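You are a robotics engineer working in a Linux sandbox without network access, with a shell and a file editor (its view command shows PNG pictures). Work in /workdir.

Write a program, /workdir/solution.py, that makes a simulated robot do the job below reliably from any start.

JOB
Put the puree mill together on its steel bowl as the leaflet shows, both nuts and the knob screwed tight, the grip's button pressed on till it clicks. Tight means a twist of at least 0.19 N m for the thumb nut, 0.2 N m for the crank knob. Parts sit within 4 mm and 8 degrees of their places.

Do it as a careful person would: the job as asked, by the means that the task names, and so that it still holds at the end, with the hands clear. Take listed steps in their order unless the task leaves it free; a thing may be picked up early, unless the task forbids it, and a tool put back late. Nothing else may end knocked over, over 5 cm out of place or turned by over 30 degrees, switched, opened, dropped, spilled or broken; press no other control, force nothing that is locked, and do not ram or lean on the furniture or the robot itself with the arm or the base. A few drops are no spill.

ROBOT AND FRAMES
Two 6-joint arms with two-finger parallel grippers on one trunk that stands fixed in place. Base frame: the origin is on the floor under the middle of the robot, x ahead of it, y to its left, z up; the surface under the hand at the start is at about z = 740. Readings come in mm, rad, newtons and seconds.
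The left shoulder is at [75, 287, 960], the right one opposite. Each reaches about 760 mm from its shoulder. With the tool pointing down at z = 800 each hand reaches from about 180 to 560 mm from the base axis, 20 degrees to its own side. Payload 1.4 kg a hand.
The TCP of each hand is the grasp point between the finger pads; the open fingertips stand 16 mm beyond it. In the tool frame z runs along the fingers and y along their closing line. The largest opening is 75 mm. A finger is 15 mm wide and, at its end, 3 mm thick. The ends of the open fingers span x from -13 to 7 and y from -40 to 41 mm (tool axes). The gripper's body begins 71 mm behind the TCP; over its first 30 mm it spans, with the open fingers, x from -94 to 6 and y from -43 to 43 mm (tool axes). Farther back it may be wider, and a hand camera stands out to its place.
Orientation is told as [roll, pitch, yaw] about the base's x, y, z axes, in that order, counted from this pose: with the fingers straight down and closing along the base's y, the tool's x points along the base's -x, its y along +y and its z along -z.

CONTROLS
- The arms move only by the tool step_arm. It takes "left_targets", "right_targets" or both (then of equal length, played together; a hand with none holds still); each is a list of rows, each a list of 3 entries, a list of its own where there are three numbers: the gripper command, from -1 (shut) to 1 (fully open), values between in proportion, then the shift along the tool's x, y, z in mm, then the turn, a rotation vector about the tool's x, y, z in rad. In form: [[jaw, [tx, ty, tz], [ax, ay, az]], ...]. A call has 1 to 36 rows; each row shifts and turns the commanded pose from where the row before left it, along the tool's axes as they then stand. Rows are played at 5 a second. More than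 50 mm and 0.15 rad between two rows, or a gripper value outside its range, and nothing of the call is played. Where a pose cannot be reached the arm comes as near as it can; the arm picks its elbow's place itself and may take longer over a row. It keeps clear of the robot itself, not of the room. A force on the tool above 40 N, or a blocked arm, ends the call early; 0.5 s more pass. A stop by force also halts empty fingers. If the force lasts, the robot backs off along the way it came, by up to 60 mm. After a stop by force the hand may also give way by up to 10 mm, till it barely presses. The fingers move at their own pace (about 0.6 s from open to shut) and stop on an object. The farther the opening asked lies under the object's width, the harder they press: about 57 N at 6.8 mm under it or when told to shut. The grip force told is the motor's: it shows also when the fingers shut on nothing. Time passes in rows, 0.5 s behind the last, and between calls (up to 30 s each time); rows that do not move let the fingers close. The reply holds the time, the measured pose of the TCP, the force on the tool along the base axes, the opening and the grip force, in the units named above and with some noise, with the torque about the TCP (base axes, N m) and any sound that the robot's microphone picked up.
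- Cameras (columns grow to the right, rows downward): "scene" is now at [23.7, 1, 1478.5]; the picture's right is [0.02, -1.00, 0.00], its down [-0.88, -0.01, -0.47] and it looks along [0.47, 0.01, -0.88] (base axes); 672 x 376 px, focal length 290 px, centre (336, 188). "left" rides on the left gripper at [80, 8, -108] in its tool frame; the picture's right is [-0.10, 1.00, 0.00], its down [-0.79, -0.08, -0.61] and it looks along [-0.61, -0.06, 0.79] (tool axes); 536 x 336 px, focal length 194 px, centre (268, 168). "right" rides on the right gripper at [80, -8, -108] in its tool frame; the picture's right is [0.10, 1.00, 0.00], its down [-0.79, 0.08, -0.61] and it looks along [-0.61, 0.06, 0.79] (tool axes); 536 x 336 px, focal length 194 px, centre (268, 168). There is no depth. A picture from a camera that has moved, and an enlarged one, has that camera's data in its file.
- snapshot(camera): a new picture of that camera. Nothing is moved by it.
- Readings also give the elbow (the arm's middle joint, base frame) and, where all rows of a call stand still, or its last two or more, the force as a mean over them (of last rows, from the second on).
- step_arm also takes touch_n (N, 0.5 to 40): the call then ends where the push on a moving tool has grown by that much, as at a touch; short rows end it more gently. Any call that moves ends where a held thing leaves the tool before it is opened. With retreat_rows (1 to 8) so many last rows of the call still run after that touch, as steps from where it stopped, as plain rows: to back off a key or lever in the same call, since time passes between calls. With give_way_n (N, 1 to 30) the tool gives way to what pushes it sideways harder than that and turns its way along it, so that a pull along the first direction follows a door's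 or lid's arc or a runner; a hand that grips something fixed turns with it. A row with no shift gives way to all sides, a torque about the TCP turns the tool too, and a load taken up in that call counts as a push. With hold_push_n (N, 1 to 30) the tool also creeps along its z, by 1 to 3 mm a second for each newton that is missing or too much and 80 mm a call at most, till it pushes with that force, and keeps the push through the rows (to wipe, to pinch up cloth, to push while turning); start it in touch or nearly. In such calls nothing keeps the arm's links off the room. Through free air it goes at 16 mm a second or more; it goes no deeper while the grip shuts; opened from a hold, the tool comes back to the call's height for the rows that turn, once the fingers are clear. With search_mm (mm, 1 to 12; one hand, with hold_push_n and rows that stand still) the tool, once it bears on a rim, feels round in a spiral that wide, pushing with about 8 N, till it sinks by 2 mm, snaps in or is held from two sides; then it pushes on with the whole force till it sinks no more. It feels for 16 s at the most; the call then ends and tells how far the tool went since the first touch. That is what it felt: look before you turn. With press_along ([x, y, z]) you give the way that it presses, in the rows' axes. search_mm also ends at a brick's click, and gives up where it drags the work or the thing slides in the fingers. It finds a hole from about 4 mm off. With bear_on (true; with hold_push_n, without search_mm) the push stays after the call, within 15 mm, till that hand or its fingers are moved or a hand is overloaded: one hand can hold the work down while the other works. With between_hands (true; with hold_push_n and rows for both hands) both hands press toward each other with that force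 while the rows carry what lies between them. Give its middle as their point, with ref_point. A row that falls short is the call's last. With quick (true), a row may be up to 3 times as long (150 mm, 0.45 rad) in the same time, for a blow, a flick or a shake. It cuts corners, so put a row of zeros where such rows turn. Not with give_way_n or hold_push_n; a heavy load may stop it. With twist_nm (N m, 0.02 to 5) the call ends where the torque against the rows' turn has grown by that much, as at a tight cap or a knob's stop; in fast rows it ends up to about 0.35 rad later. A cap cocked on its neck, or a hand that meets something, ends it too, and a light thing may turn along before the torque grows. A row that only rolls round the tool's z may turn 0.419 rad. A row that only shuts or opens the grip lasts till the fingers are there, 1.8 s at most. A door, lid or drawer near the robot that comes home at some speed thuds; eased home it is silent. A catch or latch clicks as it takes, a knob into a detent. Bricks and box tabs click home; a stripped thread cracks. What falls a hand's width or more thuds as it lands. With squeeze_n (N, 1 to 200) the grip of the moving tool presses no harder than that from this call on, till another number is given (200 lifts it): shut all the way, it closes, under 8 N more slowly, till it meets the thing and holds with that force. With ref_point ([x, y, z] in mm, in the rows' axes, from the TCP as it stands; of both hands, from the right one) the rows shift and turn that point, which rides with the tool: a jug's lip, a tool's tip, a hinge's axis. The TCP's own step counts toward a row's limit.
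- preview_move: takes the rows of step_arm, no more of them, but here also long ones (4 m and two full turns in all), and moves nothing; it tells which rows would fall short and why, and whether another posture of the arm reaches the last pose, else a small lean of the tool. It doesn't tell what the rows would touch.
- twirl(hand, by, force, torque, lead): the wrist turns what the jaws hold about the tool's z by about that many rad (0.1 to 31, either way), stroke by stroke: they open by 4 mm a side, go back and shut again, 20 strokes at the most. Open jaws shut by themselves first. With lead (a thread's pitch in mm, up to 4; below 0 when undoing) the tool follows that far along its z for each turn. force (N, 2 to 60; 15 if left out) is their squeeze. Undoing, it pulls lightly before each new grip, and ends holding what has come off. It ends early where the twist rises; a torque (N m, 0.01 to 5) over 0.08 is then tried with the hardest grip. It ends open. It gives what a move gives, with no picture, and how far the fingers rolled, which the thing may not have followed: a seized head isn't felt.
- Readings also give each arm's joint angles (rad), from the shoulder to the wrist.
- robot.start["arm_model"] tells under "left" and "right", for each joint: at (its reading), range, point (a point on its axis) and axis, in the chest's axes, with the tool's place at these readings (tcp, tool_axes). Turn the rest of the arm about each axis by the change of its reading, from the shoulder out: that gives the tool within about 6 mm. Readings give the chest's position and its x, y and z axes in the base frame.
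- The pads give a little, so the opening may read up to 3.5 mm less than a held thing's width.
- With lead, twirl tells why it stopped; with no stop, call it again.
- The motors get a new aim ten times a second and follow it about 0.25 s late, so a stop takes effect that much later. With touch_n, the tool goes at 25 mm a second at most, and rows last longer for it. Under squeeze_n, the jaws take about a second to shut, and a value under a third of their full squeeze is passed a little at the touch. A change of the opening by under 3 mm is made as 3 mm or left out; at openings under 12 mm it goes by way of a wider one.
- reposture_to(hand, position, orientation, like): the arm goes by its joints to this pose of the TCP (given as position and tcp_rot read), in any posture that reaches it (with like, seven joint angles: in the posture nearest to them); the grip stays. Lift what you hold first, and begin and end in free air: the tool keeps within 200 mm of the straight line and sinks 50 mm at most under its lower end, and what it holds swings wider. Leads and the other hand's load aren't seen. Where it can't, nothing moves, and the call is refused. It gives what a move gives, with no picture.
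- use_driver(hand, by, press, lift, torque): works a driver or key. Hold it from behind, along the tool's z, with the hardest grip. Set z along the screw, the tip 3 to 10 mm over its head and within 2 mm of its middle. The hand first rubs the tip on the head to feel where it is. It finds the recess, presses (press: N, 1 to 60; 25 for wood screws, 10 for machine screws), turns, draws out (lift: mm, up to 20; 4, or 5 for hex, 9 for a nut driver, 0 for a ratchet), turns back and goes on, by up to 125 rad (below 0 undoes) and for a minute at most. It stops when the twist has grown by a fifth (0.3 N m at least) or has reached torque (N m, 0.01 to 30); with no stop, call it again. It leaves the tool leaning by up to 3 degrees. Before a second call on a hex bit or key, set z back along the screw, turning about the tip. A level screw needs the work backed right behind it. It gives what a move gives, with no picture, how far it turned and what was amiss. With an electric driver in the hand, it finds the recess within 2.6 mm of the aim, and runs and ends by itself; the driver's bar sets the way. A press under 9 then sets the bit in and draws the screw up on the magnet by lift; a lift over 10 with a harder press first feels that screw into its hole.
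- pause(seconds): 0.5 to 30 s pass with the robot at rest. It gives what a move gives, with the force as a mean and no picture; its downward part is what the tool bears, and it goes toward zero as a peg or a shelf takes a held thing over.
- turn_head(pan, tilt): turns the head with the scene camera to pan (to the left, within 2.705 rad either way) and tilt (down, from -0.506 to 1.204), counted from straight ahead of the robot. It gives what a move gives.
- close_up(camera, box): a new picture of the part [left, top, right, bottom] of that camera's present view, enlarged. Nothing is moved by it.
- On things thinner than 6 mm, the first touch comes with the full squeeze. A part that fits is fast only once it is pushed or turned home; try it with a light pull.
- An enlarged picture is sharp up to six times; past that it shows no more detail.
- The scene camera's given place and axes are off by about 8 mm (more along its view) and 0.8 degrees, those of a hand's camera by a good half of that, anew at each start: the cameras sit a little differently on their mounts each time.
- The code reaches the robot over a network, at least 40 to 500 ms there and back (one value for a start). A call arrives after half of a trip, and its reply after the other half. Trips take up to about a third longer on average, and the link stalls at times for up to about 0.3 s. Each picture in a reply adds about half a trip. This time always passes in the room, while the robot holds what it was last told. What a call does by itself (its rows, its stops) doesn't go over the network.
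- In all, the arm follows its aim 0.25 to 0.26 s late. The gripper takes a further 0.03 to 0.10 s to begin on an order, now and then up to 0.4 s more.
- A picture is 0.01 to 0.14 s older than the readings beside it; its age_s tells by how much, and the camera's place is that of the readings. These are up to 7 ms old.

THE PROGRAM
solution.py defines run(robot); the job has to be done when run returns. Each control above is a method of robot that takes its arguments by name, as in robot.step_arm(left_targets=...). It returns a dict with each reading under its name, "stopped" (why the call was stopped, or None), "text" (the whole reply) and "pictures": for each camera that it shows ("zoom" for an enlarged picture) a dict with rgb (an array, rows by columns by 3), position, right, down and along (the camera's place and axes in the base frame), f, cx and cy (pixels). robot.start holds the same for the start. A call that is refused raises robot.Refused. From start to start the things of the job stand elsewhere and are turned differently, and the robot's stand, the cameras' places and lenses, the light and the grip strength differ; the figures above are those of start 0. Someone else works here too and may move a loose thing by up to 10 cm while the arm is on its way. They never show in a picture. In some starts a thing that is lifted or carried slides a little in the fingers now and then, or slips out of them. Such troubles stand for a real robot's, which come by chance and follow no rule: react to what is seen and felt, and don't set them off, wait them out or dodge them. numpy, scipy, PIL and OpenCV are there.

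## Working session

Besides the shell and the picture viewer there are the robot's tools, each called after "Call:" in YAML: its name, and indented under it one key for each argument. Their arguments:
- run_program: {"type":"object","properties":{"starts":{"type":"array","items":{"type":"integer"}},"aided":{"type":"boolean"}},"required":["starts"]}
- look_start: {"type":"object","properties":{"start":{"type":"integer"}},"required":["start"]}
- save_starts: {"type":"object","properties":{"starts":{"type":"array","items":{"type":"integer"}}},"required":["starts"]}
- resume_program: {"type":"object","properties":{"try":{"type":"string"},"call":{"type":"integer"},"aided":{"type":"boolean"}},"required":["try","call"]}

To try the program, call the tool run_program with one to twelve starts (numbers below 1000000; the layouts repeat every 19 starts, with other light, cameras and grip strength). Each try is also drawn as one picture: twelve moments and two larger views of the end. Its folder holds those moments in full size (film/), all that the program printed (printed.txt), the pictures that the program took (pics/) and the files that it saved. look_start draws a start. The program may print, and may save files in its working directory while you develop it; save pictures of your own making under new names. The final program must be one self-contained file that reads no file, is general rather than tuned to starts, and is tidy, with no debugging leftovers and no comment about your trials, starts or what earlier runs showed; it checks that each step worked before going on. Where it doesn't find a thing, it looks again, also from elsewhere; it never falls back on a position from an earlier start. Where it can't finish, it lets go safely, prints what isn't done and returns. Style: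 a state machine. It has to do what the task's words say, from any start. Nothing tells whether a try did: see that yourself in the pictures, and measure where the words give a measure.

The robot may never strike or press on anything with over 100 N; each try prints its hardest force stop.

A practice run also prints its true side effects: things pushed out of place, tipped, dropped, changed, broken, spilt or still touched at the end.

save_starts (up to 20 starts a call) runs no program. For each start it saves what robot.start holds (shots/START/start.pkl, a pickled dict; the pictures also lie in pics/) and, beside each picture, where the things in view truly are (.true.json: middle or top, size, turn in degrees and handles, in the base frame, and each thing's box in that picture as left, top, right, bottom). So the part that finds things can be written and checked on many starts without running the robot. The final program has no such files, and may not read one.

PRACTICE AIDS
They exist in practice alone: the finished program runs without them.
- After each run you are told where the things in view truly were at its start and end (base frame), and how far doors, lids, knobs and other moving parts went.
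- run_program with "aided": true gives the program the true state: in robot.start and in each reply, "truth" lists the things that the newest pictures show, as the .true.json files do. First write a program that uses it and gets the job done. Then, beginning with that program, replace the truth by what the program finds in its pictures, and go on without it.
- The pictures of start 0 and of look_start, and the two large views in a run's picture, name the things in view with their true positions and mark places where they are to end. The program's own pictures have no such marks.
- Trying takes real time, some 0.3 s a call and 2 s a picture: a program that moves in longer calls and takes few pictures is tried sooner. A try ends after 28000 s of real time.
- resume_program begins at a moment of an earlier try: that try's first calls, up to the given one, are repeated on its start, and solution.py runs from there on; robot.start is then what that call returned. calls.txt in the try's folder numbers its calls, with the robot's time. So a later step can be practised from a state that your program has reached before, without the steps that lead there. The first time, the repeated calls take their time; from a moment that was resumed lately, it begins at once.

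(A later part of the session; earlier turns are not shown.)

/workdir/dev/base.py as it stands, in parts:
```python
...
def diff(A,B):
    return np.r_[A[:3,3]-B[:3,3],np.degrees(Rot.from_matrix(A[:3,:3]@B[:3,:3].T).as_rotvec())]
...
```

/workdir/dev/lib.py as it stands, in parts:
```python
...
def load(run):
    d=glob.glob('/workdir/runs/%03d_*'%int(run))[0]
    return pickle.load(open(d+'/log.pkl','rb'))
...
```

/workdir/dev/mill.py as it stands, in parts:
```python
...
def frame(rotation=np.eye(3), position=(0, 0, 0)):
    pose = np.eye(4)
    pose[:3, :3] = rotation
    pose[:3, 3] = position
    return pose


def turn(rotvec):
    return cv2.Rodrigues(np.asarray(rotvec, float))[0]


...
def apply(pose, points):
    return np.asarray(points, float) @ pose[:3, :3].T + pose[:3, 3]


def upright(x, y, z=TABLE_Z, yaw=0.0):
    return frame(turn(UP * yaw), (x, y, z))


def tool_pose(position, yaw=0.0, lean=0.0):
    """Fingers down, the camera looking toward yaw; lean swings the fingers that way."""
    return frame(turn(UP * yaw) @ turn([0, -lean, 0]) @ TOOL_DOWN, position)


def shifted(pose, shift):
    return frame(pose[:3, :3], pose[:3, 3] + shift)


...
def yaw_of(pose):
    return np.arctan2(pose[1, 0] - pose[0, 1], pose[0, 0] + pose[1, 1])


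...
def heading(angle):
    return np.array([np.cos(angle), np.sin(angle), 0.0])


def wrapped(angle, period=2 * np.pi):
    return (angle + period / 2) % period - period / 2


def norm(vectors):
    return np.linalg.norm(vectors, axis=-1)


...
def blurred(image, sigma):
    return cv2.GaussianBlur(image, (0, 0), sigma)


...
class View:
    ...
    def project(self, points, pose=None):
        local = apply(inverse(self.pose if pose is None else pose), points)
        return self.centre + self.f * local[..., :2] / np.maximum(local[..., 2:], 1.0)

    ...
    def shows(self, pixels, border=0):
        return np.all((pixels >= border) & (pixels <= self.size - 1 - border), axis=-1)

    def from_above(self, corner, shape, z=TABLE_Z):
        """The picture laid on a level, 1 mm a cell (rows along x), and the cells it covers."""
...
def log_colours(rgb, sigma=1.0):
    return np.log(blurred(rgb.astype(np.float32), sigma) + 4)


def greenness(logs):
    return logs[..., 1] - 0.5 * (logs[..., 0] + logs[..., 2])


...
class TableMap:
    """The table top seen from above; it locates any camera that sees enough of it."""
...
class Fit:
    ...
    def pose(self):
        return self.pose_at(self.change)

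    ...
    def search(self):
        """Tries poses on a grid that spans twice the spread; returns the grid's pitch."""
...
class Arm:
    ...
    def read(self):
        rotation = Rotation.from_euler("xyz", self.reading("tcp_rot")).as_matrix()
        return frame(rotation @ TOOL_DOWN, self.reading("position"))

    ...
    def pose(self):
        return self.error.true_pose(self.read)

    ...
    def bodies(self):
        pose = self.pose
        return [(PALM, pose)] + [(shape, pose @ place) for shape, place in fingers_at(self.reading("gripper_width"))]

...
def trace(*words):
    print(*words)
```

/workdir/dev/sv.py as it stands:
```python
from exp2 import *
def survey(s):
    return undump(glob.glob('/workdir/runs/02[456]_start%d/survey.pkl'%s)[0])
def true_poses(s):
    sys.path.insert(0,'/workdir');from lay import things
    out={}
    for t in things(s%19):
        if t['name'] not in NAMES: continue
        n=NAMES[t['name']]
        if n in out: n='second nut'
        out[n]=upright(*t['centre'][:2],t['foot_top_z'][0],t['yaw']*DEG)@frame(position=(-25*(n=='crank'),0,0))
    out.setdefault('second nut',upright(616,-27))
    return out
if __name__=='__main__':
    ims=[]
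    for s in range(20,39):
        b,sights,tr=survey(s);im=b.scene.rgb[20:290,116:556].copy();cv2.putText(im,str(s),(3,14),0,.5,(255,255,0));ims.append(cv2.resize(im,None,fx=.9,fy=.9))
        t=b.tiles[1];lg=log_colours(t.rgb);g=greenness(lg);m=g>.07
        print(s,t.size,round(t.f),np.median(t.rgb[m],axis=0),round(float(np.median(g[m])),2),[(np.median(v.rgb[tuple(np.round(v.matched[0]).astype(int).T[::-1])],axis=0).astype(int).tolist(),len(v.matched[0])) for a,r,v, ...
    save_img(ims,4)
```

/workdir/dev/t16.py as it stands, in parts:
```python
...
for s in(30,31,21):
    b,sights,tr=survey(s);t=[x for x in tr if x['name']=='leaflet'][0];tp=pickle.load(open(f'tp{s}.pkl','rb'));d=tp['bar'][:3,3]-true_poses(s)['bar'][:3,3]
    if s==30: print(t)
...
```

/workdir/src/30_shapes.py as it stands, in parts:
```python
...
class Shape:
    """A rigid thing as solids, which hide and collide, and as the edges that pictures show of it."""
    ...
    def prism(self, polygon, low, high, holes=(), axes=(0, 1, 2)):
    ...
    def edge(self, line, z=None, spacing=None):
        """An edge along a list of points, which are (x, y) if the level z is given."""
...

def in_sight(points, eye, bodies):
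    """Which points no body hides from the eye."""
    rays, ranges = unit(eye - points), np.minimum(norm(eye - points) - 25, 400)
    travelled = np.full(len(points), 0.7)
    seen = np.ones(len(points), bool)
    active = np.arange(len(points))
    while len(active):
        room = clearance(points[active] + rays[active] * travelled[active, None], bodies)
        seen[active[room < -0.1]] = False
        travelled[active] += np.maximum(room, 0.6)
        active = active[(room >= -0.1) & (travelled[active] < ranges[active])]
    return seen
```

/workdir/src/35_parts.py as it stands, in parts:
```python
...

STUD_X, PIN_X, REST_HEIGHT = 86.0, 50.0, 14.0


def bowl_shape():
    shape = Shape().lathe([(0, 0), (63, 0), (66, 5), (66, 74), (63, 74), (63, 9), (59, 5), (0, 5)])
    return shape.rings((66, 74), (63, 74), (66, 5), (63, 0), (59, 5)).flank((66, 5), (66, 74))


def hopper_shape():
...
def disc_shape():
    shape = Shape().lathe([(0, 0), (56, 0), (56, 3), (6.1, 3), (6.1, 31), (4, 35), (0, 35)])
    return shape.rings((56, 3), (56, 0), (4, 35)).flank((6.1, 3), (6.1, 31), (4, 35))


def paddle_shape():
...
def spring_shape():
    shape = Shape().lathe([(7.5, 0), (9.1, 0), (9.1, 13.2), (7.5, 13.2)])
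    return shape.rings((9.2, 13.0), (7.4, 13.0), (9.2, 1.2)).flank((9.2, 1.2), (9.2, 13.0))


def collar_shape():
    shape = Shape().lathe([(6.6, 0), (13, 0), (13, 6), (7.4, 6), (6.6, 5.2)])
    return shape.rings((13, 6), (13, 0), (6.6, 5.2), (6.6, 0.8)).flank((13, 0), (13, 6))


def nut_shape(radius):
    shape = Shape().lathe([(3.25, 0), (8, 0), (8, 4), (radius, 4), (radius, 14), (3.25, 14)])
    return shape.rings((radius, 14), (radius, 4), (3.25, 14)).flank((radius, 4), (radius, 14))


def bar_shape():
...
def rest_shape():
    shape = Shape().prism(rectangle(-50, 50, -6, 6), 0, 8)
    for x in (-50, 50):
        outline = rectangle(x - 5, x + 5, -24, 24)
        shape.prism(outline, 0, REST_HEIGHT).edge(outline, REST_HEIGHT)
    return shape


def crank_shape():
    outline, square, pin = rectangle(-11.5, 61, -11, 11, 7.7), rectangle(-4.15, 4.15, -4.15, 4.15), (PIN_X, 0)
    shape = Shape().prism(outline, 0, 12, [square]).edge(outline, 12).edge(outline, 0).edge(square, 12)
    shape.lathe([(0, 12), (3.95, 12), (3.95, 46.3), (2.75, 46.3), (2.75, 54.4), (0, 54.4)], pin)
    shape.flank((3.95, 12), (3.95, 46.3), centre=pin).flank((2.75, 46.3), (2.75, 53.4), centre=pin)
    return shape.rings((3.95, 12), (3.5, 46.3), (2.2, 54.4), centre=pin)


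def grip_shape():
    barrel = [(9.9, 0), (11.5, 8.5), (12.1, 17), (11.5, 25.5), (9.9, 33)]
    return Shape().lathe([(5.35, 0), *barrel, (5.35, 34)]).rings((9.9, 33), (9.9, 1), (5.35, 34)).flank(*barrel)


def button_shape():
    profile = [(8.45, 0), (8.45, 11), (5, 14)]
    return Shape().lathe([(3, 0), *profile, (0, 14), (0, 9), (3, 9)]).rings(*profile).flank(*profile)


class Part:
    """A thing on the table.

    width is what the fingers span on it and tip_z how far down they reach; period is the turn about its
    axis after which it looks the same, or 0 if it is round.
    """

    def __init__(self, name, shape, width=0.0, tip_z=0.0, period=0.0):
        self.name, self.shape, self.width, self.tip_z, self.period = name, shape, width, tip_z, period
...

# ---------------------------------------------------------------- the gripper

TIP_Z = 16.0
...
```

View /workdir/m.png

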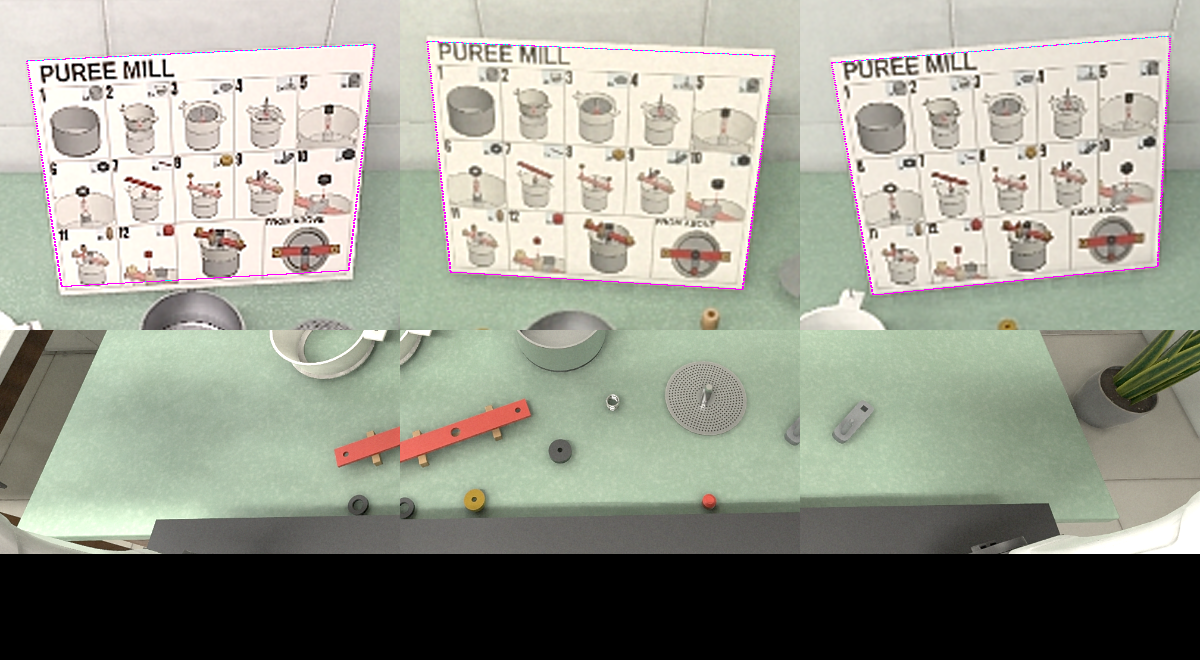

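```bash
cd /workdir; python3 - <<'EOF'
p='src/35_parts.py';s=open(p).read()
a=s.index("class Part:");b=s.index("# ---------------------------------------------------------------- the gripper")
s=s[:a]+'''def leaflet_shape():
    shape = Shape().prism([(-40, 0), (80, 265), (150, 0)], -210, 210, axes=(0, 2, 1))
    return shape.edge([(50, -210, 200), (-40, -210, 1), (-40, 210, 1), (50, 210, 200)], spacing=4)


class Part:
    """A thing on the table.

    width is what the fingers span on it and tip_z how far down they reach; period is the turn about its
    axis after which it looks the same, or 0 if it is round.
    """

    def __init__(self, name, shape, colour, width=0.0, tip_z=0.0, period=0.0):
        self.name, self.shape, self.colour = name, shape, colour
        self.width, self.tip_z, self.period = width, tip_z, period
        self.radius, self.height = norm(shape.points[:, :2]).max(), shape.points[:, 2].max()
        self.pose = None
        self.mounted = False

    @property
    def body(self):
        return self.shape, self.pose

    def points(self, pose=None):
        return apply(self.pose if pose is None else pose, self.shape.points[::4])

    def grasps(self, lean):
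        """Poses of the tool, in the part's frame, in which the fingers can close on it."""
        tip = UP * (self.tip_z + 6 * abs(np.sin(lean)))
        if self.name in ("bar", "crank"):
            return [pinch(tip + (x, 0, 0), yaw, lean)
                    for x in ((-24, 24) if self.name == "bar" else (10,)) for yaw in (0, np.pi)]
        if self.name in ("bowl", "hopper"):
            radius, top, slant = (64.5, 74, 0.0) if self.name == "bowl" else (70.2, 66, 10.5 * DEG)
            depth = top - self.tip_z
            pad_middle = 0.4 * depth * (np.tan(39 * DEG - lean) - np.tan(lean))
            rim = frame(turn([slant, 0, 0]), (0, -radius, top))
            sides = [rim @ pinch(-pad_middle * heading(yaw) - depth * UP, yaw, lean) for yaw in (0, np.pi)]
            return [upright(0, 0, 0, yaw) @ grasp for yaw in ALL_ROUND for grasp in sides
                    if self.name == "bowl" or abs(np.cos(yaw)) > 0.6]
        return [pinch(tip + 6 * np.sin(lean) * heading(yaw), yaw, lean) for yaw in ALL_ROUND]


def pinch(point, yaw, lean):
    """The tool's pose with its fingertips at the point."""
    return tool_pose(point, yaw, lean) @ frame(position=-TIP_Z * UP)


def make_parts():
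    """All things on the table, the easiest to find first."""
    parts = [Part("leaflet", leaflet_shape(), "white", period=2 * np.pi),
             Part("hopper", hopper_shape(), "white", 4, 43, np.pi),
             Part("bar", bar_shape(), "red", 26, 1, np.pi),
             Part("rest", rest_shape(), "wood", period=np.pi),
             Part("bowl", bowl_shape(), "steel", 4, 44),
             Part("disc", disc_shape(), "steel", 12, 12),
             Part("paddle", paddle_shape(), "steel", 12, 46, 2 * np.pi),
             Part("crank", crank_shape(), "steel", 22, 2.5, 2 * np.pi),
             Part("first nut", nut_shape(13), "brass", 26, 4),
             Part("second nut", nut_shape(13), "brass", 26, 4),
             Part("knob", nut_shape(15), "black", 30, 4),
             Part("collar", collar_shape(), "black", 26, 1.3),
             Part("grip", grip_shape(), "wood", 24, 8),
             Part("button", button_shape(), "red", 17, 3),
             Part("spring", spring_shape(), "shiny", 18, 3)]
    return {part.name: part for part in parts}


'''+s[b:]
s=s.replace("STUD_X, PIN_X, REST_HEIGHT = 86.0, 50.0, 14.0\n","STUD_X, PIN_X, REST_HEIGHT = 86.0, 50.0, 14.0\nALL_ROUND = np.arange(24) * 15 * DEG\n")
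open(p,'w').write(s)
EOF
cat > src/45_census.py <<'EOF'
# ---------------------------------------------------------------- finding things on the table

class Overview:
    """What one camera shows on the table, from a wide picture and enlarged tiles of it."""

    CELL = 2

    def __init__(self, wide, tiles):
        self.wide, self.tiles, self.eye = wide, tiles, wide.pose[:3, 3]
        rgb, covered = wide.from_above(TableMap.CORNER, TableMap.SHAPE)
        for tile in tiles:
            sharp, inside = tile.from_above(TableMap.CORNER, TableMap.SHAPE)
            rgb[inside] = sharp[inside]
        logs = log_colours(rgb)[::self.CELL, ::self.CELL]
        green = covered[::self.CELL, ::self.CELL] & (blurred(greenness(logs), 1) > 0.07)
        patches = ndimage.label(ndimage.binary_opening(green, iterations=3))[0]
        top = patches == 1 + np.argmax(np.bincount(patches.ravel(), minlength=2)[1:])
        self.top = np.zeros(top.shape, np.uint8)
        if top.any():
            cv2.fillConvexPoly(self.top, cv2.convexHull(cv2.findNonZero(top.astype(np.uint8))), 1)
        self.colours = self.sort_colours(logs, top)
        self.open = cv2.erode(self.top, np.ones((3, 3), np.uint8)) > 0
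        self.bodies = []

    @staticmethod
    def sort_colours(logs, top):
        """A mask for each colour, judged against the table's own colour nearby."""
        weight = top.astype(np.float32)
        table = cv2.blur(logs * weight[..., None], (91, 91)) / (cv2.blur(weight, (91, 91))[..., None] + 1e-6)
        light = (logs - table).mean(axis=2)
        warm, yellow = -np.moveaxis(np.diff(logs - table), 2, 0)
        neutral = (warm - yellow > 0.13) & (warm < 0.3) & (yellow < 0)
        return {"white": neutral & (light > 0.12), "steel": neutral & (np.abs(light + 0.15) < 0.45),
                "black": neutral & (light < -0.5), "shiny": neutral, "red": (warm > 0.7) & (yellow < 0.4),
                "brass": (warm > 0.2) & (yellow > 0.5), "wood": (np.abs(warm - 0.42) < 0.15) & (np.abs(yellow - 0.23) < 0.15)}

    def account_for(self, shape, pose):
        """Takes the cells that a known body covers out of the search."""
        self.bodies.append((shape, pose))
        cells = np.argwhere(self.open & np.any(list(self.colours.values()), axis=0))
        points = np.column_stack([TableMap.CORNER + self.CELL * cells, np.full(len(cells), TABLE_Z)])
        hidden = np.zeros(self.open.shape, bool)
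        hidden[tuple(cells[~in_sight(points, self.eye, [(shape, pose)], 1.5)].T)] = True
        self.open &= ~ndimage.binary_dilation(hidden)

    def likely_spots(self, part):
        """Where the middle of the part may be, going by its colour."""
        size = np.ptp(part.shape.points[:, :2], axis=0).mean() / self.CELL
        evidence = blurred((self.colours[part.colour] & self.open).astype(np.float32), 0.3 * size)
        peaks = np.argwhere((evidence == ndimage.maximum_filter(evidence, int(size)))
                            & (evidence > max(0.07, 0.25 * evidence.max())))
        peaks = peaks[np.argsort(-evidence[tuple(peaks.T)])[:4]]
        spots = TableMap.CORNER + self.CELL * peaks
        return spots + (self.eye[:2] - spots) * np.percentile(part.shape.points[:, 2], 35) / (self.eye[2] - TABLE_Z)

    def views_of(self, points):
        shares = [tile.shows(tile.project(points), 5).mean() for tile in self.tiles]
        if max(shares) == 1:
            return [self.tiles[np.argmax(shares)]]
        return [tile for tile, share in zip(self.tiles, shares) if share > 0.1]

    def find(self, part):
        """The pose at which the part stands on the table, or None."""
        middle = frame(position=(-24 if part.name == "crank" else 0, 0, 0))
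        reach = 0.08 * np.ptp(part.shape.points, axis=0).max() + 1.5
        spread = (reach, reach, 0, 0, 0, part.period / 4)
        if part.name == "leaflet":
            spread = (45, 70, 0, 0, 0, 0.1)
        fits = []
        for spot in self.likely_spots(part):
            guess = upright(*spot)
            views = [self.wide] if part.name == "leaflet" else self.views_of(part.points(guess @ middle))
            for z in (0, REST_HEIGHT) if part.name == "bar" else (0,):
                fits.append(Fit([(part.shape, middle)], shifted(guess, z * UP), views, spread, self.bodies))
        trace("find", part.name, [(round(fit.score, 2), fit.seen) for fit in fits])
        fits = [fit for fit in fits if fit.seen > 60 and fit.score > 0.3]
        return max(fits, key=lambda fit: fit.score).pose @ middle if fits else None


EOF
python3 - <<'EOF'
p='/workdir/src/30_shapes.py';s=open(p).read()
s=s.replace('''def in_sight(points, eye, bodies):
    """Which points no body hides from the eye."""''','''def in_sight(points, eye, bodies, swell=-0.1):
    """Which points no body hides from the eye, if the bodies were thicker by swell."""''')
s=s.replace('''        seen[active[room < -0.1]] = False''','''        seen[active[room < swell]] = False''').replace("(room >= -0.1)","(room >= swell)")
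open(p,'w').write(s)
EOF
cd dev; cat > t17.py <<'EOF'
from sv import *
notes=[];mill.trace=lambda *a:notes.append(a)
for s in map(int,sys.argv[1:]):
    b,sights,tr=survey(s);tp=pickle.load(open(f'tp{s}.pkl','rb'));t=time.time()
    o=Overview(b.scene,b.tiles);out=[];parts=make_parts()
    for n,p in parts.items():
        t1=time.time()
        p.pose=shifted(parts['bar'].pose,-14*UP) if n=='rest' else o.find(p)
        if p.pose is None: out.append(('MISSING',n,notes[-1][2]));continue
        o.account_for(*p.body)
        if n=='leaflet': out.append((np.round(apply(p.pose,[56,0,0])[:2]),round(yaw_of(p.pose)/DEG-90),notes[-1][2][0][0]));continue
        e=min(norm(p.pose[:3,3]-tp[m][:3,3])+30*abs(wrapped(yaw_of(p.pose)-yaw_of(tp[m]),p.period or 1e-6)) for m in tp if m[-3:]==n[-3:])
        sc=sorted([x[0] for x in notes[-1][2]]+[0])
        if e>1.5 or sc[-1]-sc[-2]<.12 and 'nut' not in n and n!='rest': out.append((n,round(e,1),[float(x[0]) for x in notes[-1][2]]))
        if time.time()-t1>3: out.append((n,'slow',round(time.time()-t1)))
    print(s,round(time.time()-t),'edge',np.argmax(o.top[:,[350,450,550]],axis=0)*2,*out)
EOF
python3 t17.py $(seq 20 29) > /tmp/a & python3 t17.py $(seq 30 38) > /tmp/b; wait; cat /tmp/a /tmp/b | sed 's/np.float64//g;s/array//g'
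```

```text
20 9 edge [210 206 206] (([782., -66.]), -88, (0.46)) ('MISSING', 'hopper', [(0.0, 0), ((0.12), 1314), ((0.16), 1264)]) ('bar', (0.0), [0.68, 0.72]) ('MISSING', 'bowl', [((0.16), 861), ((0.1), 909), ((0.11), 696), ((0.19), 690)]) ('MISSING', 'paddle', [((0.15), 881), ((0.08), 735), ((0.06), 751), (0.0, 0)]) ('MISSING', 'crank', [((0.07), 408), ((0.17), 639), ((0.15), 670), ((0.2), 405)]) ('MISSING', 'spring', [((0.07), 295), ((0.09), 295), ((0.1), 295), ((0.11), 295)])
21 9 edge [204 200 198] (([786., -88.]), -83, (0.5)) ('MISSING', 'hopper', [((0.22), 352), ((0.09), 1515), ((0.18), 1403)]) ('bar', (0.0), [0.65, 0.69]) ('MISSING', 'paddle', [((0.24), 1251), ((0.12), 725), (0.0, 0), ((0.21), 727)]) ('MISSING', 'crank', [((0.05), 407), ((0.25), 407), (0.0, 0), ((0.29), 406)]) ('grip', (0.0), [0.82, 0.18, 0.72, 0.07]) ('MISSING', 'spring', [((0.15), 295), ((0.14), 295), ((0.15), 295), ((0.16), 295)])
22 9 edge [260 260 260] (([ 828., -109.]), -90, (0.9)) ('MISSING', 'hopper', [((0.09), 1550), ((0.16), 1249)]) ('MISSING', 'bowl', [((0.19), 951), ((0.09), 703), ((0.17), 690), ((0.14), 863)]) ('MISSING', 'crank', [((0.07), 408), ((0.13), 408), ((0.17), 406), ((0.12), 408)]) ('MISSING', 'spring', [((0.09), 295), ((0.08), 295), ((0.05), 295), ((0.05), 295)])
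23 8 edge [262 262 260] (([789.,  84.]), -84, (0.51)) ('MISSING', 'hopper', [(0.0, 0), ((0.13), 1487), ((0.15), 1250)]) ('MISSING', 'bowl', [((0.17), 892), ((0.15), 699), ((0.18), 696), ((0.07), 645)]) ('MISSING', 'paddle', [((0.16), 721), ((0.12), 718), ((0.11), 752), (0.0, 0)]) ('MISSING', 'crank', [((0.08), 407), ((0.16), 409), ((0.18), 408), ((0.16), 408)]) ('grip', (5.1), [0.33, 0.0]) ('MISSING', 'spring', [((0.11), 295), ((0.1), 296), ((0.1), 296), ((0.1), 295)])
24 8 edge [212 210 208] (([800., -54.]), -87, (0.51)) ('MISSING', 'hopper', [((0.32), 52), ((0.15), 913), ((0.16), 1199)]) ('bowl', (3.2), [0.17, 0.17, 0.38, 0.07]) ('MISSING', 'crank', [((0.06), 408), (0.0, 0), ((0.13), 407), ((0.22), 408)]) ('MISSING', 'spring', [((0.01), 296), ((0.02), 295), ((0.02), 295), ((0.02), 295)])
25 9 edge [258 260 262] (([833.,   4.]), -90, (0.49)) ('MISSING', 'hopper', [((0.14), 1348), ((0.14), 1255)]) ('bar', (0.3), [0.75, 0.77]) ('MISSING', 'bowl', [((0.14), 915), ((0.12), 701), ((0.08), 703), ((0.17), 697)]) ('paddle', (4.8), [0.08, 0.41, 0.08, 0.13]) ('MISSING', 'crank', [((0.08), 407), ((0.18), 408), ((0.15), 406), ((0.19), 406)]) ('MISSING', 'spring', [((0.18), 295), ((0.1), 295), ((0.09), 295), ((0.09), 295)])
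26 10 edge [170 168 166] (([700.,   7.]), -90, (0.46)) ('MISSING', 'hopper', [((0.11), 2229), ((0.13), 1169), ((0.2), 789)]) ('bar', (14.7), [0.78, 0.62]) ('rest', (15.1), [0.78, 0.62]) ('MISSING', 'bowl', [((0.11), 971), ((0.16), 676), ((0.05), 668), ((0.04), 1120)]) ('disc', (2.3), [0.43, 0.23, 0.17, 0.12]) ('MISSING', 'crank', [((0.08), 407), ((0.16), 407), ((0.09), 407), ((0.24), 405)]) ('MISSING', 'knob', [((0.15), 232), ((0.06), 231), ((0.08), 233), ((0.08), 233)]) ('MISSING', 'collar', [((0.13), 297), ((0.05), 301), ((0.06), 297), ((0.06), 298)]) ('MISSING', 'spring', [((0.11), 295), ((0.07), 295), ((0.07), 295), ((0.08), 295)])
27 10 edge [266 268 268] (([ 784., -129.]), -93, (0.59)) ('MISSING', 'hopper', [((0.1), 1729), ((0.17), 1268)]) ('bar', (15.6), [0.85, 0.62]) ('rest', (15.7), [0.85, 0.62]) ('MISSING', 'bowl', [((0.19), 956), ((0.14), 848), ((0.07), 896), ((0.18), 698)]) ('MISSING', 'paddle', [((0.23), 1028), ((0.09), 1244), ((0.12), 737), ((0.27), 1296)]) ('MISSING', 'crank', [((0.07), 406), ((0.2), 753), ((0.13), 408), ((0.16), 405)]) ('MISSING', 'spring', [((0.06), 295), ((0.07), 296), ((0.08), 295), ((0.08), 295)])
28 8 edge [258 260 262] (([ 797., -159.]), -91, (0.73)) ('MISSING', 'hopper', [(0.0, 0), ((0.11), 1280), ((0.18), 1252)]) ('bar', (15.7), [0.76, 0.66]) ('rest', (16.0), [0.76, 0.66]) ('MISSING', 'bowl', [((0.07), 127), ((0.14), 940), ((0.19), 689), ((0.12), 704)]) ('MISSING', 'crank', [(0.0, 0), ((0.25), 296), ((0.13), 408), ((0.09), 407)]) ('MISSING', 'collar', [((0.15), 297), ((0.11), 296), ((0.16), 298), ((0.25), 294)]) ('MISSING', 'spring', [(0.0, 0), (0.0, 0), (0.0, 0), (0.0, 0)])
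29 7 edge [162 164 166] (([709., -60.]), -87, (0.89)) ('MISSING', 'hopper', [(0.0, 0), ((0.07), 1417), ((0.16), 1340)]) ('MISSING', 'crank', [(0.0, 0), ((0.16), 406), ((0.2), 402), ((0.39), 54)]) ('MISSING', 'knob', [((0.07), 231), ((0.07), 231), ((0.07), 231), ((0.07), 231)]) ('MISSING', 'collar', [((0.08), 300), ((0.05), 301), ((0.05), 301), ((0.05), 301)]) ('MISSING', 'spring', [((0.05), 295), ((0.05), 295), ((0.05), 295), ((0.04), 295)])
30 9 edge [170 170 172] (([719.,  68.]), -86, (0.5)) ('MISSING', 'hopper', [((0.17), 973), ((0.15), 1309), ((0.19), 1274)]) ('MISSING', 'bowl', [((0.23), 881), ((0.08), 698), ((0.07), 698), ((0.16), 687)]) ('MISSING', 'crank', [((0.07), 404), ((0.1), 406), ((0.1), 408), ((0.15), 409)]) ('MISSING', 'knob', [((0.16), 232), ((0.06), 230), ((0.05), 230), ((0.06), 231)]) ('MISSING', 'collar', [((0.14), 297), ((0.04), 302), ((0.04), 302), ((0.03), 302)]) ('MISSING', 'spring', [((0.14), 295), ((0.11), 295), ((0.11), 295), ((0.11), 296)])
31 9 edge [172 166 160] (([732.,  46.]), -95, (0.55)) ('MISSING', 'hopper', [((0.09), 1264), ((0.18), 1482)]) ('bar', (0.0), [0.66, 0.76]) ('MISSING', 'bowl', [((0.12), 739), ((0.07), 699), ((0.19), 714), ((0.07), 703)]) ('MISSING', 'crank', [((0.15), 408), ((0.13), 583), ((0.09), 408), ((0.11), 385)]) ('MISSING', 'knob', [((0.12), 232), ((0.09), 233), ((0.09), 233), ((0.07), 232)]) ('MISSING', 'collar', [((0.08), 297), ((0.07), 298), ((0.08), 301), ((0.06), 300)]) ('MISSING', 'grip', [((0.28), 322), ((0.2), 235), ((0.18), 333)]) ('MISSING', 'spring', [((0.15), 295), ((0.13), 295), ((0.13), 295), ((0.13), 295)])
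32 8 edge [254 256 256] (([ 820., -182.]), -89, (0.85)) ('MISSING', 'hopper', [(0.0, 0), ((0.11), 1211), ((0.18), 1269)]) ('MISSING', 'bowl', [((0.09), 57), ((0.22), 1059), ((0.18), 699), ((0.15), 702)]) ('MISSING', 'crank', [(0.0, 0), ((0.11), 407), ((0.25), 133), ((0.15), 407)]) ('MISSING', 'grip', [((0.3), 327)]) ('MISSING', 'spring', [((0.11), 296), ((0.03), 295), ((0.03), 295), ((0.04), 295)])
33 9 edge [212 212 214] (([796.,   5.]), -89, (0.49)) ('MISSING', 'hopper', [((0.14), 1632), ((0.14), 1256)]) ('MISSING', 'bowl', [((0.12), 923), ((0.17), 696), ((0.11), 701), ((0.11), 672)]) ('MISSING', 'crank', [((0.16), 408), ((0.08), 408), ((0.16), 408), ((0.15), 406)]) ('MISSING', 'grip', [((0.16), 326)]) ('MISSING', 'spring', [((0.11), 295), ((0.09), 295), ((0.09), 295), ((0.1), 295)])
34 10 edge [260 264 268] (([796.,  30.]), -99, (0.74)) ('MISSING', 'hopper', [((0.14), 1651), ((0.17), 1277)]) ('bar', (15.2), [0.81, 0.63]) ('rest', (15.3), [0.81, 0.63]) ('MISSING', 'bowl', [((0.2), 863), ((0.16), 695), ((0.09), 920), ((0.1), 671)]) ('paddle', 'slow', 3) ('MISSING', 'crank', [((0.09), 407), ((0.09), 409), ((0.16), 406), ((0.18), 406)]) ('MISSING', 'spring', [((0.05), 295), ((0.1), 295), ((0.09), 295), ((0.08), 295)])
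35 8 edge [264 262 262] (([860., 143.]), -91, (0.49)) ('MISSING', 'hopper', [((0.1), 1308), ((0.14), 1258), (0.0, 0)]) ('MISSING', 'bowl', [((0.12), 702), ((0.15), 698), ((0.09), 701), ((0.15), 876)]) ('MISSING', 'crank', [((0.09), 407), ((0.13), 406), ((0.12), 408), ((0.12), 409)]) ('MISSING', 'grip', [((0.24), 321), ((0.21), 227)]) ('MISSING', 'spring', [((0.04), 296), ((0.05), 295), ((0.05), 295), ((0.05), 295)])
36 7 edge [168 168 168] (([735., 168.]), -90, (0.5)) ('MISSING', 'hopper', [(0.0, 0), ((0.13), 1262), (0.0, 0), ((0.15), 1449)]) ('MISSING', 'crank', [((0.15), 407), (0.0, 0), (0.0, 0), (0.0, 0)]) ('MISSING', 'knob', [((0.11), 233), ((0.09), 232), ((0.1), 232), ((0.1), 232)]) ('MISSING', 'collar', [((0.12), 297), ((0.08), 300), ((0.12), 299), ((0.11), 298)]) ('MISSING', 'spring', [((0.04), 295), ((0.06), 296), ((0.04), 296), ((0.04), 296)])
37 9 edge [264 264 264] (([813.,  52.]), -89, (0.44)) ('MISSING', 'hopper', [((0.17), 1037), ((0.13), 1668), ((0.22), 183)]) ('bar', (17.4), [0.81, 0.61]) ('rest', (17.5), [0.81, 0.61]) ('MISSING', 'bowl', [((0.14), 615), ((0.16), 697), ((0.15), 1069), ((0.19), 850)]) ('disc', (0.0), [0.55, 0.13, 0.45, 0.17]) ('MISSING', 'crank', [((0.08), 407), ((0.05), 404), ((0.19), 405), ((0.21), 409)]) ('MISSING', 'spring', [((0.05), 295), ((0.01), 296), ((0.01), 296), ((0.01), 296)])
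38 9 edge [168 168 166] (([749.,  -7.]), -91, (0.47)) ('MISSING', 'hopper', [((0.19), 946), ((0.1), 1267), ((0.15), 1386)]) ('MISSING', 'knob', [((0.08), 233), ((0.07), 233), ((0.07), 233), ((0.08), 233)]) ('MISSING', 'collar', [((0.23), 298), ((0.07), 298), ((0.06), 297), ((0.07), 298)]) ('MISSING', 'spring', [((0.01), 295), ((0.01), 295), ((0.01), 295), ((0.02), 295)])
```

```bash
cd /workdir; ls; wc -l src/* dev/*.py; cat src/10_geometry.py src/20_table.py
```

```text
dev
lay.py
layouts.txt
m.png
m0.png
m1.png
mont.py
pics
runs
shots
solution.py
src
start0
   113 src/10_geometry.py
   146 src/20_table.py
   122 src/30_shapes.py
   220 src/35_parts.py
   149 src/40_fit.py
    79 src/45_census.py
   248 src/50_arm.py
   172 src/60_bench.py
    38 dev/base.py
    64 dev/dims.py
    31 dev/exp.py
   160 dev/exp2.py
    15 dev/hist.py
    41 dev/lib.py
  1249 dev/mill.py
    35 dev/mock.py
    40 dev/reg0.py
    85 dev/reg1.py
    27 dev/reg2.py
    20 dev/sv.py
     8 dev/t1.py
    47 dev/t10.py
     5 dev/t11.py
    13 dev/t12.py
    10 dev/t13.py
    24 dev/t14.py
    21 dev/t15.py
    12 dev/t16.py
    16 dev/t17.py
     9 dev/t2.py
    23 dev/t3.py
     3 dev/t4.py
    21 dev/t5.py
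    22 dev/t6.py
    13 dev/t7.py
     7 dev/t8.py
    10 dev/t9.py
    10 dev/wall.py
  3328 total
"""Assembles the puree mill on its bowl.

The scene camera maps the table's speckle; each picture of a hand camera is
matched to that map, which tells where the hand truly is.  Parts are located by
fitting the edges of their shapes to the pictures.  Lengths are in mm, angles
in rad, and poses are 4 x 4 matrices in the frame of the table map.
"""
import functools
import itertools

import cv2
import numpy as np
from scipy import ndimage
from scipy.optimize import least_squares
from scipy.spatial.distance import cdist
from scipy.spatial.transform import Rotation

TABLE_Z = 740.0
UP = np.array([0.0, 0.0, 1.0])
DEG = np.pi / 180
TOOL_DOWN = np.diag([-1.0, 1.0, -1.0])
FULL_OPENING = 75.0
SIDES = {"left": 1, "right": -1}


class Setback(Exception):
    """A step did not work out; the state machine decides how to go on."""


# ---------------------------------------------------------------- geometry

def frame(rotation=np.eye(3), position=(0, 0, 0)):
    pose = np.eye(4)
    pose[:3, :3] = rotation
    pose[:3, 3] = position
    return pose


def turn(rotvec):
    return cv2.Rodrigues(np.asarray(rotvec, float))[0]


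def rotvec_of(rotation):
    return Rotation.from_matrix(rotation).as_rotvec()


def inverse(pose):
    return frame(pose[:3, :3].T, -pose[:3, :3].T @ pose[:3, 3])


def apply(pose, points):
    return np.asarray(points, float) @ pose[:3, :3].T + pose[:3, 3]


def upright(x, y, z=TABLE_Z, yaw=0.0):
    return frame(turn(UP * yaw), (x, y, z))


def tool_pose(position, yaw=0.0, lean=0.0):
    """Fingers down, the camera looking toward yaw; lean swings the fingers that way."""
    return frame(turn(UP * yaw) @ turn([0, -lean, 0]) @ TOOL_DOWN, position)


def shifted(pose, shift):
    return frame(pose[:3, :3], pose[:3, 3] + shift)


def nudged(pose, change):
    """The pose shifted by change[:3] and turned about its own origin by change[3:]."""
    return frame(turn(change[3:]) @ pose[:3, :3], pose[:3, 3] + change[:3])


def change_between(start, end):
    return np.r_[end[:3, 3] - start[:3, 3], rotvec_of(end[:3, :3] @ start[:3, :3].T)]


def yaw_of(pose):
    return np.arctan2(pose[1, 0] - pose[0, 1], pose[0, 0] + pose[1, 1])


def tilt_of(pose):
    return np.arccos(np.clip(pose[2, 2], -1, 1))


def bearing(vector):
    return np.arctan2(vector[1], vector[0])


def heading(angle):
    return np.array([np.cos(angle), np.sin(angle), 0.0])


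def wrapped(angle, period=2 * np.pi):
    return (angle + period / 2) % period - period / 2


def norm(vectors):
    return np.linalg.norm(vectors, axis=-1)


def unit(vectors):
    return vectors / np.maximum(norm(vectors), 1e-9)[..., None]


def blurred(image, sigma):
    return cv2.GaussianBlur(image, (0, 0), sigma)


def peak_offset(before, at, after):
    """Where a parabola through three samples peaks, counted from the middle one."""
    return 0.5 * (before - after) / np.minimum(before - 2 * at + after, -1e-9)


# ---------------------------------------------------------------- pictures and the table map

class View:
    """A picture with its camera's pose and lens."""

    def __init__(self, picture, pose=None):
        self.rgb = np.asarray(picture["rgb"], np.uint8)
        self.f = picture["f"]
        self.centre = np.array([picture["cx"], picture["cy"]]) - 0.5
        self.size = np.array(self.rgb.shape[1::-1])
        axes = np.column_stack([picture["right"], picture["down"], picture["along"]])
        self.told_pose = frame(Rotation.from_matrix(axes).as_matrix(), picture["position"])
        self.pose = self.told_pose if pose is None else pose
        self.matched = None
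        self.edge_cache = {}

    def smooth(self):
        return blurred(self.rgb.astype(np.float32), 0.7)

    def edge_maps(self, step, border):
        """The strength of edges in each of eight directions, in cells of step pixels and with an empty border."""
        if (step, border) not in self.edge_cache:
            small = cv2.resize(self.smooth, None, fx=1 / step, fy=1 / step, interpolation=cv2.INTER_AREA)
            across, down = (cv2.Sobel(small, cv2.CV_32F, *order) / 8 for order in ((1, 0), (0, 1)))
            slopes = [norm(across * float(np.cos(angle)) + down * float(np.sin(angle))) for angle in np.arange(8) * np.pi / 8]
            self.edge_cache[step, border] = [
                np.pad(edge_strength(np.maximum(slopes[i] - slopes[i - 4], 0), small.mean(axis=2)), border) for i in range(8)]
        return self.edge_cache[step, border]

    def project(self, points, pose=None):
        local = apply(inverse(self.pose if pose is None else pose), points)
        return self.centre + self.f * local[..., :2] / np.maximum(local[..., 2:], 1.0)

    def rays(self, pixels, pose=None):
        flat = (np.asarray(pixels, float) - self.centre) / self.f
        rotation = (self.pose if pose is None else pose)[:3, :3]
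        return flat @ rotation[:, :2].T + rotation[:, 2]

    def on_level(self, pixels, z=TABLE_Z, pose=None):
        eye = (self.pose if pose is None else pose)[:3, 3]
        rays = self.rays(pixels, pose)
        return eye + rays * (z - eye[2]) / rays[..., 2:]

    def shows(self, pixels, border=0):
        return np.all((pixels >= border) & (pixels <= self.size - 1 - border), axis=-1)

    def from_above(self, corner, shape, z=TABLE_Z):
        """The picture laid on a level, 1 mm a cell (rows along x), and the cells it covers."""
        back = inverse(self.pose)
        lens = np.array([[self.f, 0, self.centre[0]], [0, self.f, self.centre[1]], [0, 0, 1]])
        warp = lens @ np.column_stack([back[:3, 1], back[:3, 0], apply(back, [*corner, z])])
        flags = cv2.INTER_LINEAR | cv2.WARP_INVERSE_MAP
        size = (int(shape[1]), int(shape[0]))
        covered = cv2.warpPerspective(np.full(self.rgb.shape[:2], 255, np.uint8), warp, size, flags=flags)
        depth = warp[2, 0] * np.arange(size[0]) + warp[2, 1] * np.arange(size[1])[:, None] + warp[2, 2]
        return cv2.warpPerspective(self.rgb, warp, size, flags=flags), (covered == 255) & (depth > 0)


def edge_strength(slope, brightness):
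    """From 0 for grain to 1 for a clear edge."""
    ratio = (slope / (2.0 + 0.03 * brightness)) ** 2
    return ratio / (1 + ratio)


def log_colours(rgb, sigma=1.0):
    return np.log(blurred(rgb.astype(np.float32), sigma) + 4)


def greenness(logs):
    return logs[..., 1] - 0.5 * (logs[..., 0] + logs[..., 2])


def speckle(rgb, covered):
    """The fine grain of the green table top at even contrast, and where it is seen."""
    logs = log_colours(rgb)
    grey = logs.mean(axis=2)
    bare = covered & (greenness(logs) > 0.07) & (np.abs(grey - blurred(grey, 2.3)) < 0.09)
    bare = cv2.erode(bare.astype(np.float32), np.ones((5, 5), np.uint8))

    def local_mean(values, sigma):
        return blurred(values * bare, sigma) / np.maximum(blurred(bare, sigma), 1e-3)

    grain = grey - local_mean(grey, 3.5)
    return np.clip(grain / np.sqrt(local_mean(grain ** 2, 8) + 1e-6), -2.5, 2.5) * bare, bare


class TableMap:
    """The table top seen from above; it locates any camera that sees enough of it."""

    CORNER = np.array([0, -900])
    SHAPE = np.array([1000, 1800])

    def __init__(self, views):
        grain, count = np.zeros((2, *self.SHAPE), np.float32)
        for view in views:
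            part, bare = speckle(*view.from_above(self.CORNER, self.SHAPE))
            grain += part
            count += bare
        self.grain = grain / np.maximum(count, 1)
        self.bare = count > 0

    def matches(self, view, reach, half, spacing):
        """Pixels of the view and the table points that they show, sought within reach."""
        eye = view.pose[:3, 3]
        span = np.clip(2.2 * (eye[2] - TABLE_Z), 200, 480)
        border = half + reach
        low = np.maximum(eye[:2] - span - self.CORNER, border).astype(int)
        high = np.minimum(eye[:2] + span - self.CORNER, self.SHAPE - border - 1).astype(int)
        grain, bare = speckle(*view.from_above(self.CORNER + low, high - low))
        filled = cv2.blur(bare, (2 * half + 1, 2 * half + 1))
        seen, true = [], []
        for row, col in itertools.product(*(range(half, n - half, spacing) for n in grain.shape)):
            if filled[row, col] < 0.75:
                continue
            r, c = low + (row, col)
            score = cv2.matchTemplate(self.grain[r - border:r + border + 1, c - border:c + border + 1],
                                      grain[row - half:row + half + 1, col - half:col + half + 1], cv2.TM_CCORR)
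            i, j = np.unravel_index(score.argmax(), score.shape)
            if 0 < min(i, j) and max(i, j) < 2 * reach and score[i, j] > 0.22 * (2 * half + 1) ** 2:
                offset = (i + peak_offset(*score[i - 1:i + 2, j]), j + peak_offset(*score[i, j - 1:j + 2]))
                seen.append([*(self.CORNER + (r, c)), TABLE_Z])
                true.append([*(self.CORNER + (r, c) + offset - reach), TABLE_Z])
        return view.project(np.reshape(seen, (-1, 3))), np.reshape(true, (-1, 3))

    def locate(self, view, reach):
        """Corrects view.pose; returns the matched pixels and points, or None with the pose kept."""
        guess = view.pose
        spacing = int(np.clip((guess[2, 3] - TABLE_Z) / 12, 8, 20))
        for stage in range(3):
            pixels, points = self.matches(view, 4, 14, spacing) if stage else self.matches(view, reach, 18, spacing + 8)
            if len(points) < 10:
                break
            warp, agree = cv2.findHomography(view.on_level(pixels)[:, :2], points[:, :2], cv2.RANSAC, 0.9 if stage else 2)
            if warp is None or agree.sum() < 10:
                break
            pixels, points = pixels[agree.ravel() > 0], points[agree.ravel() > 0]
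            fit = least_squares(lambda x: (view.project(points, nudged(view.pose, x)) - pixels).ravel(),
                                np.zeros(6), loss="soft_l1", f_scale=0.3, x_scale=[1, 1, 1, .005, .005, .005])
            view.pose = nudged(view.pose, fit.x)
            if stage and agree.sum() >= 25 and agree.mean() > 0.5 and norm(fit.x[:3]) < 1.5:
                return pixels, points
        view.pose = guess
        return None
```

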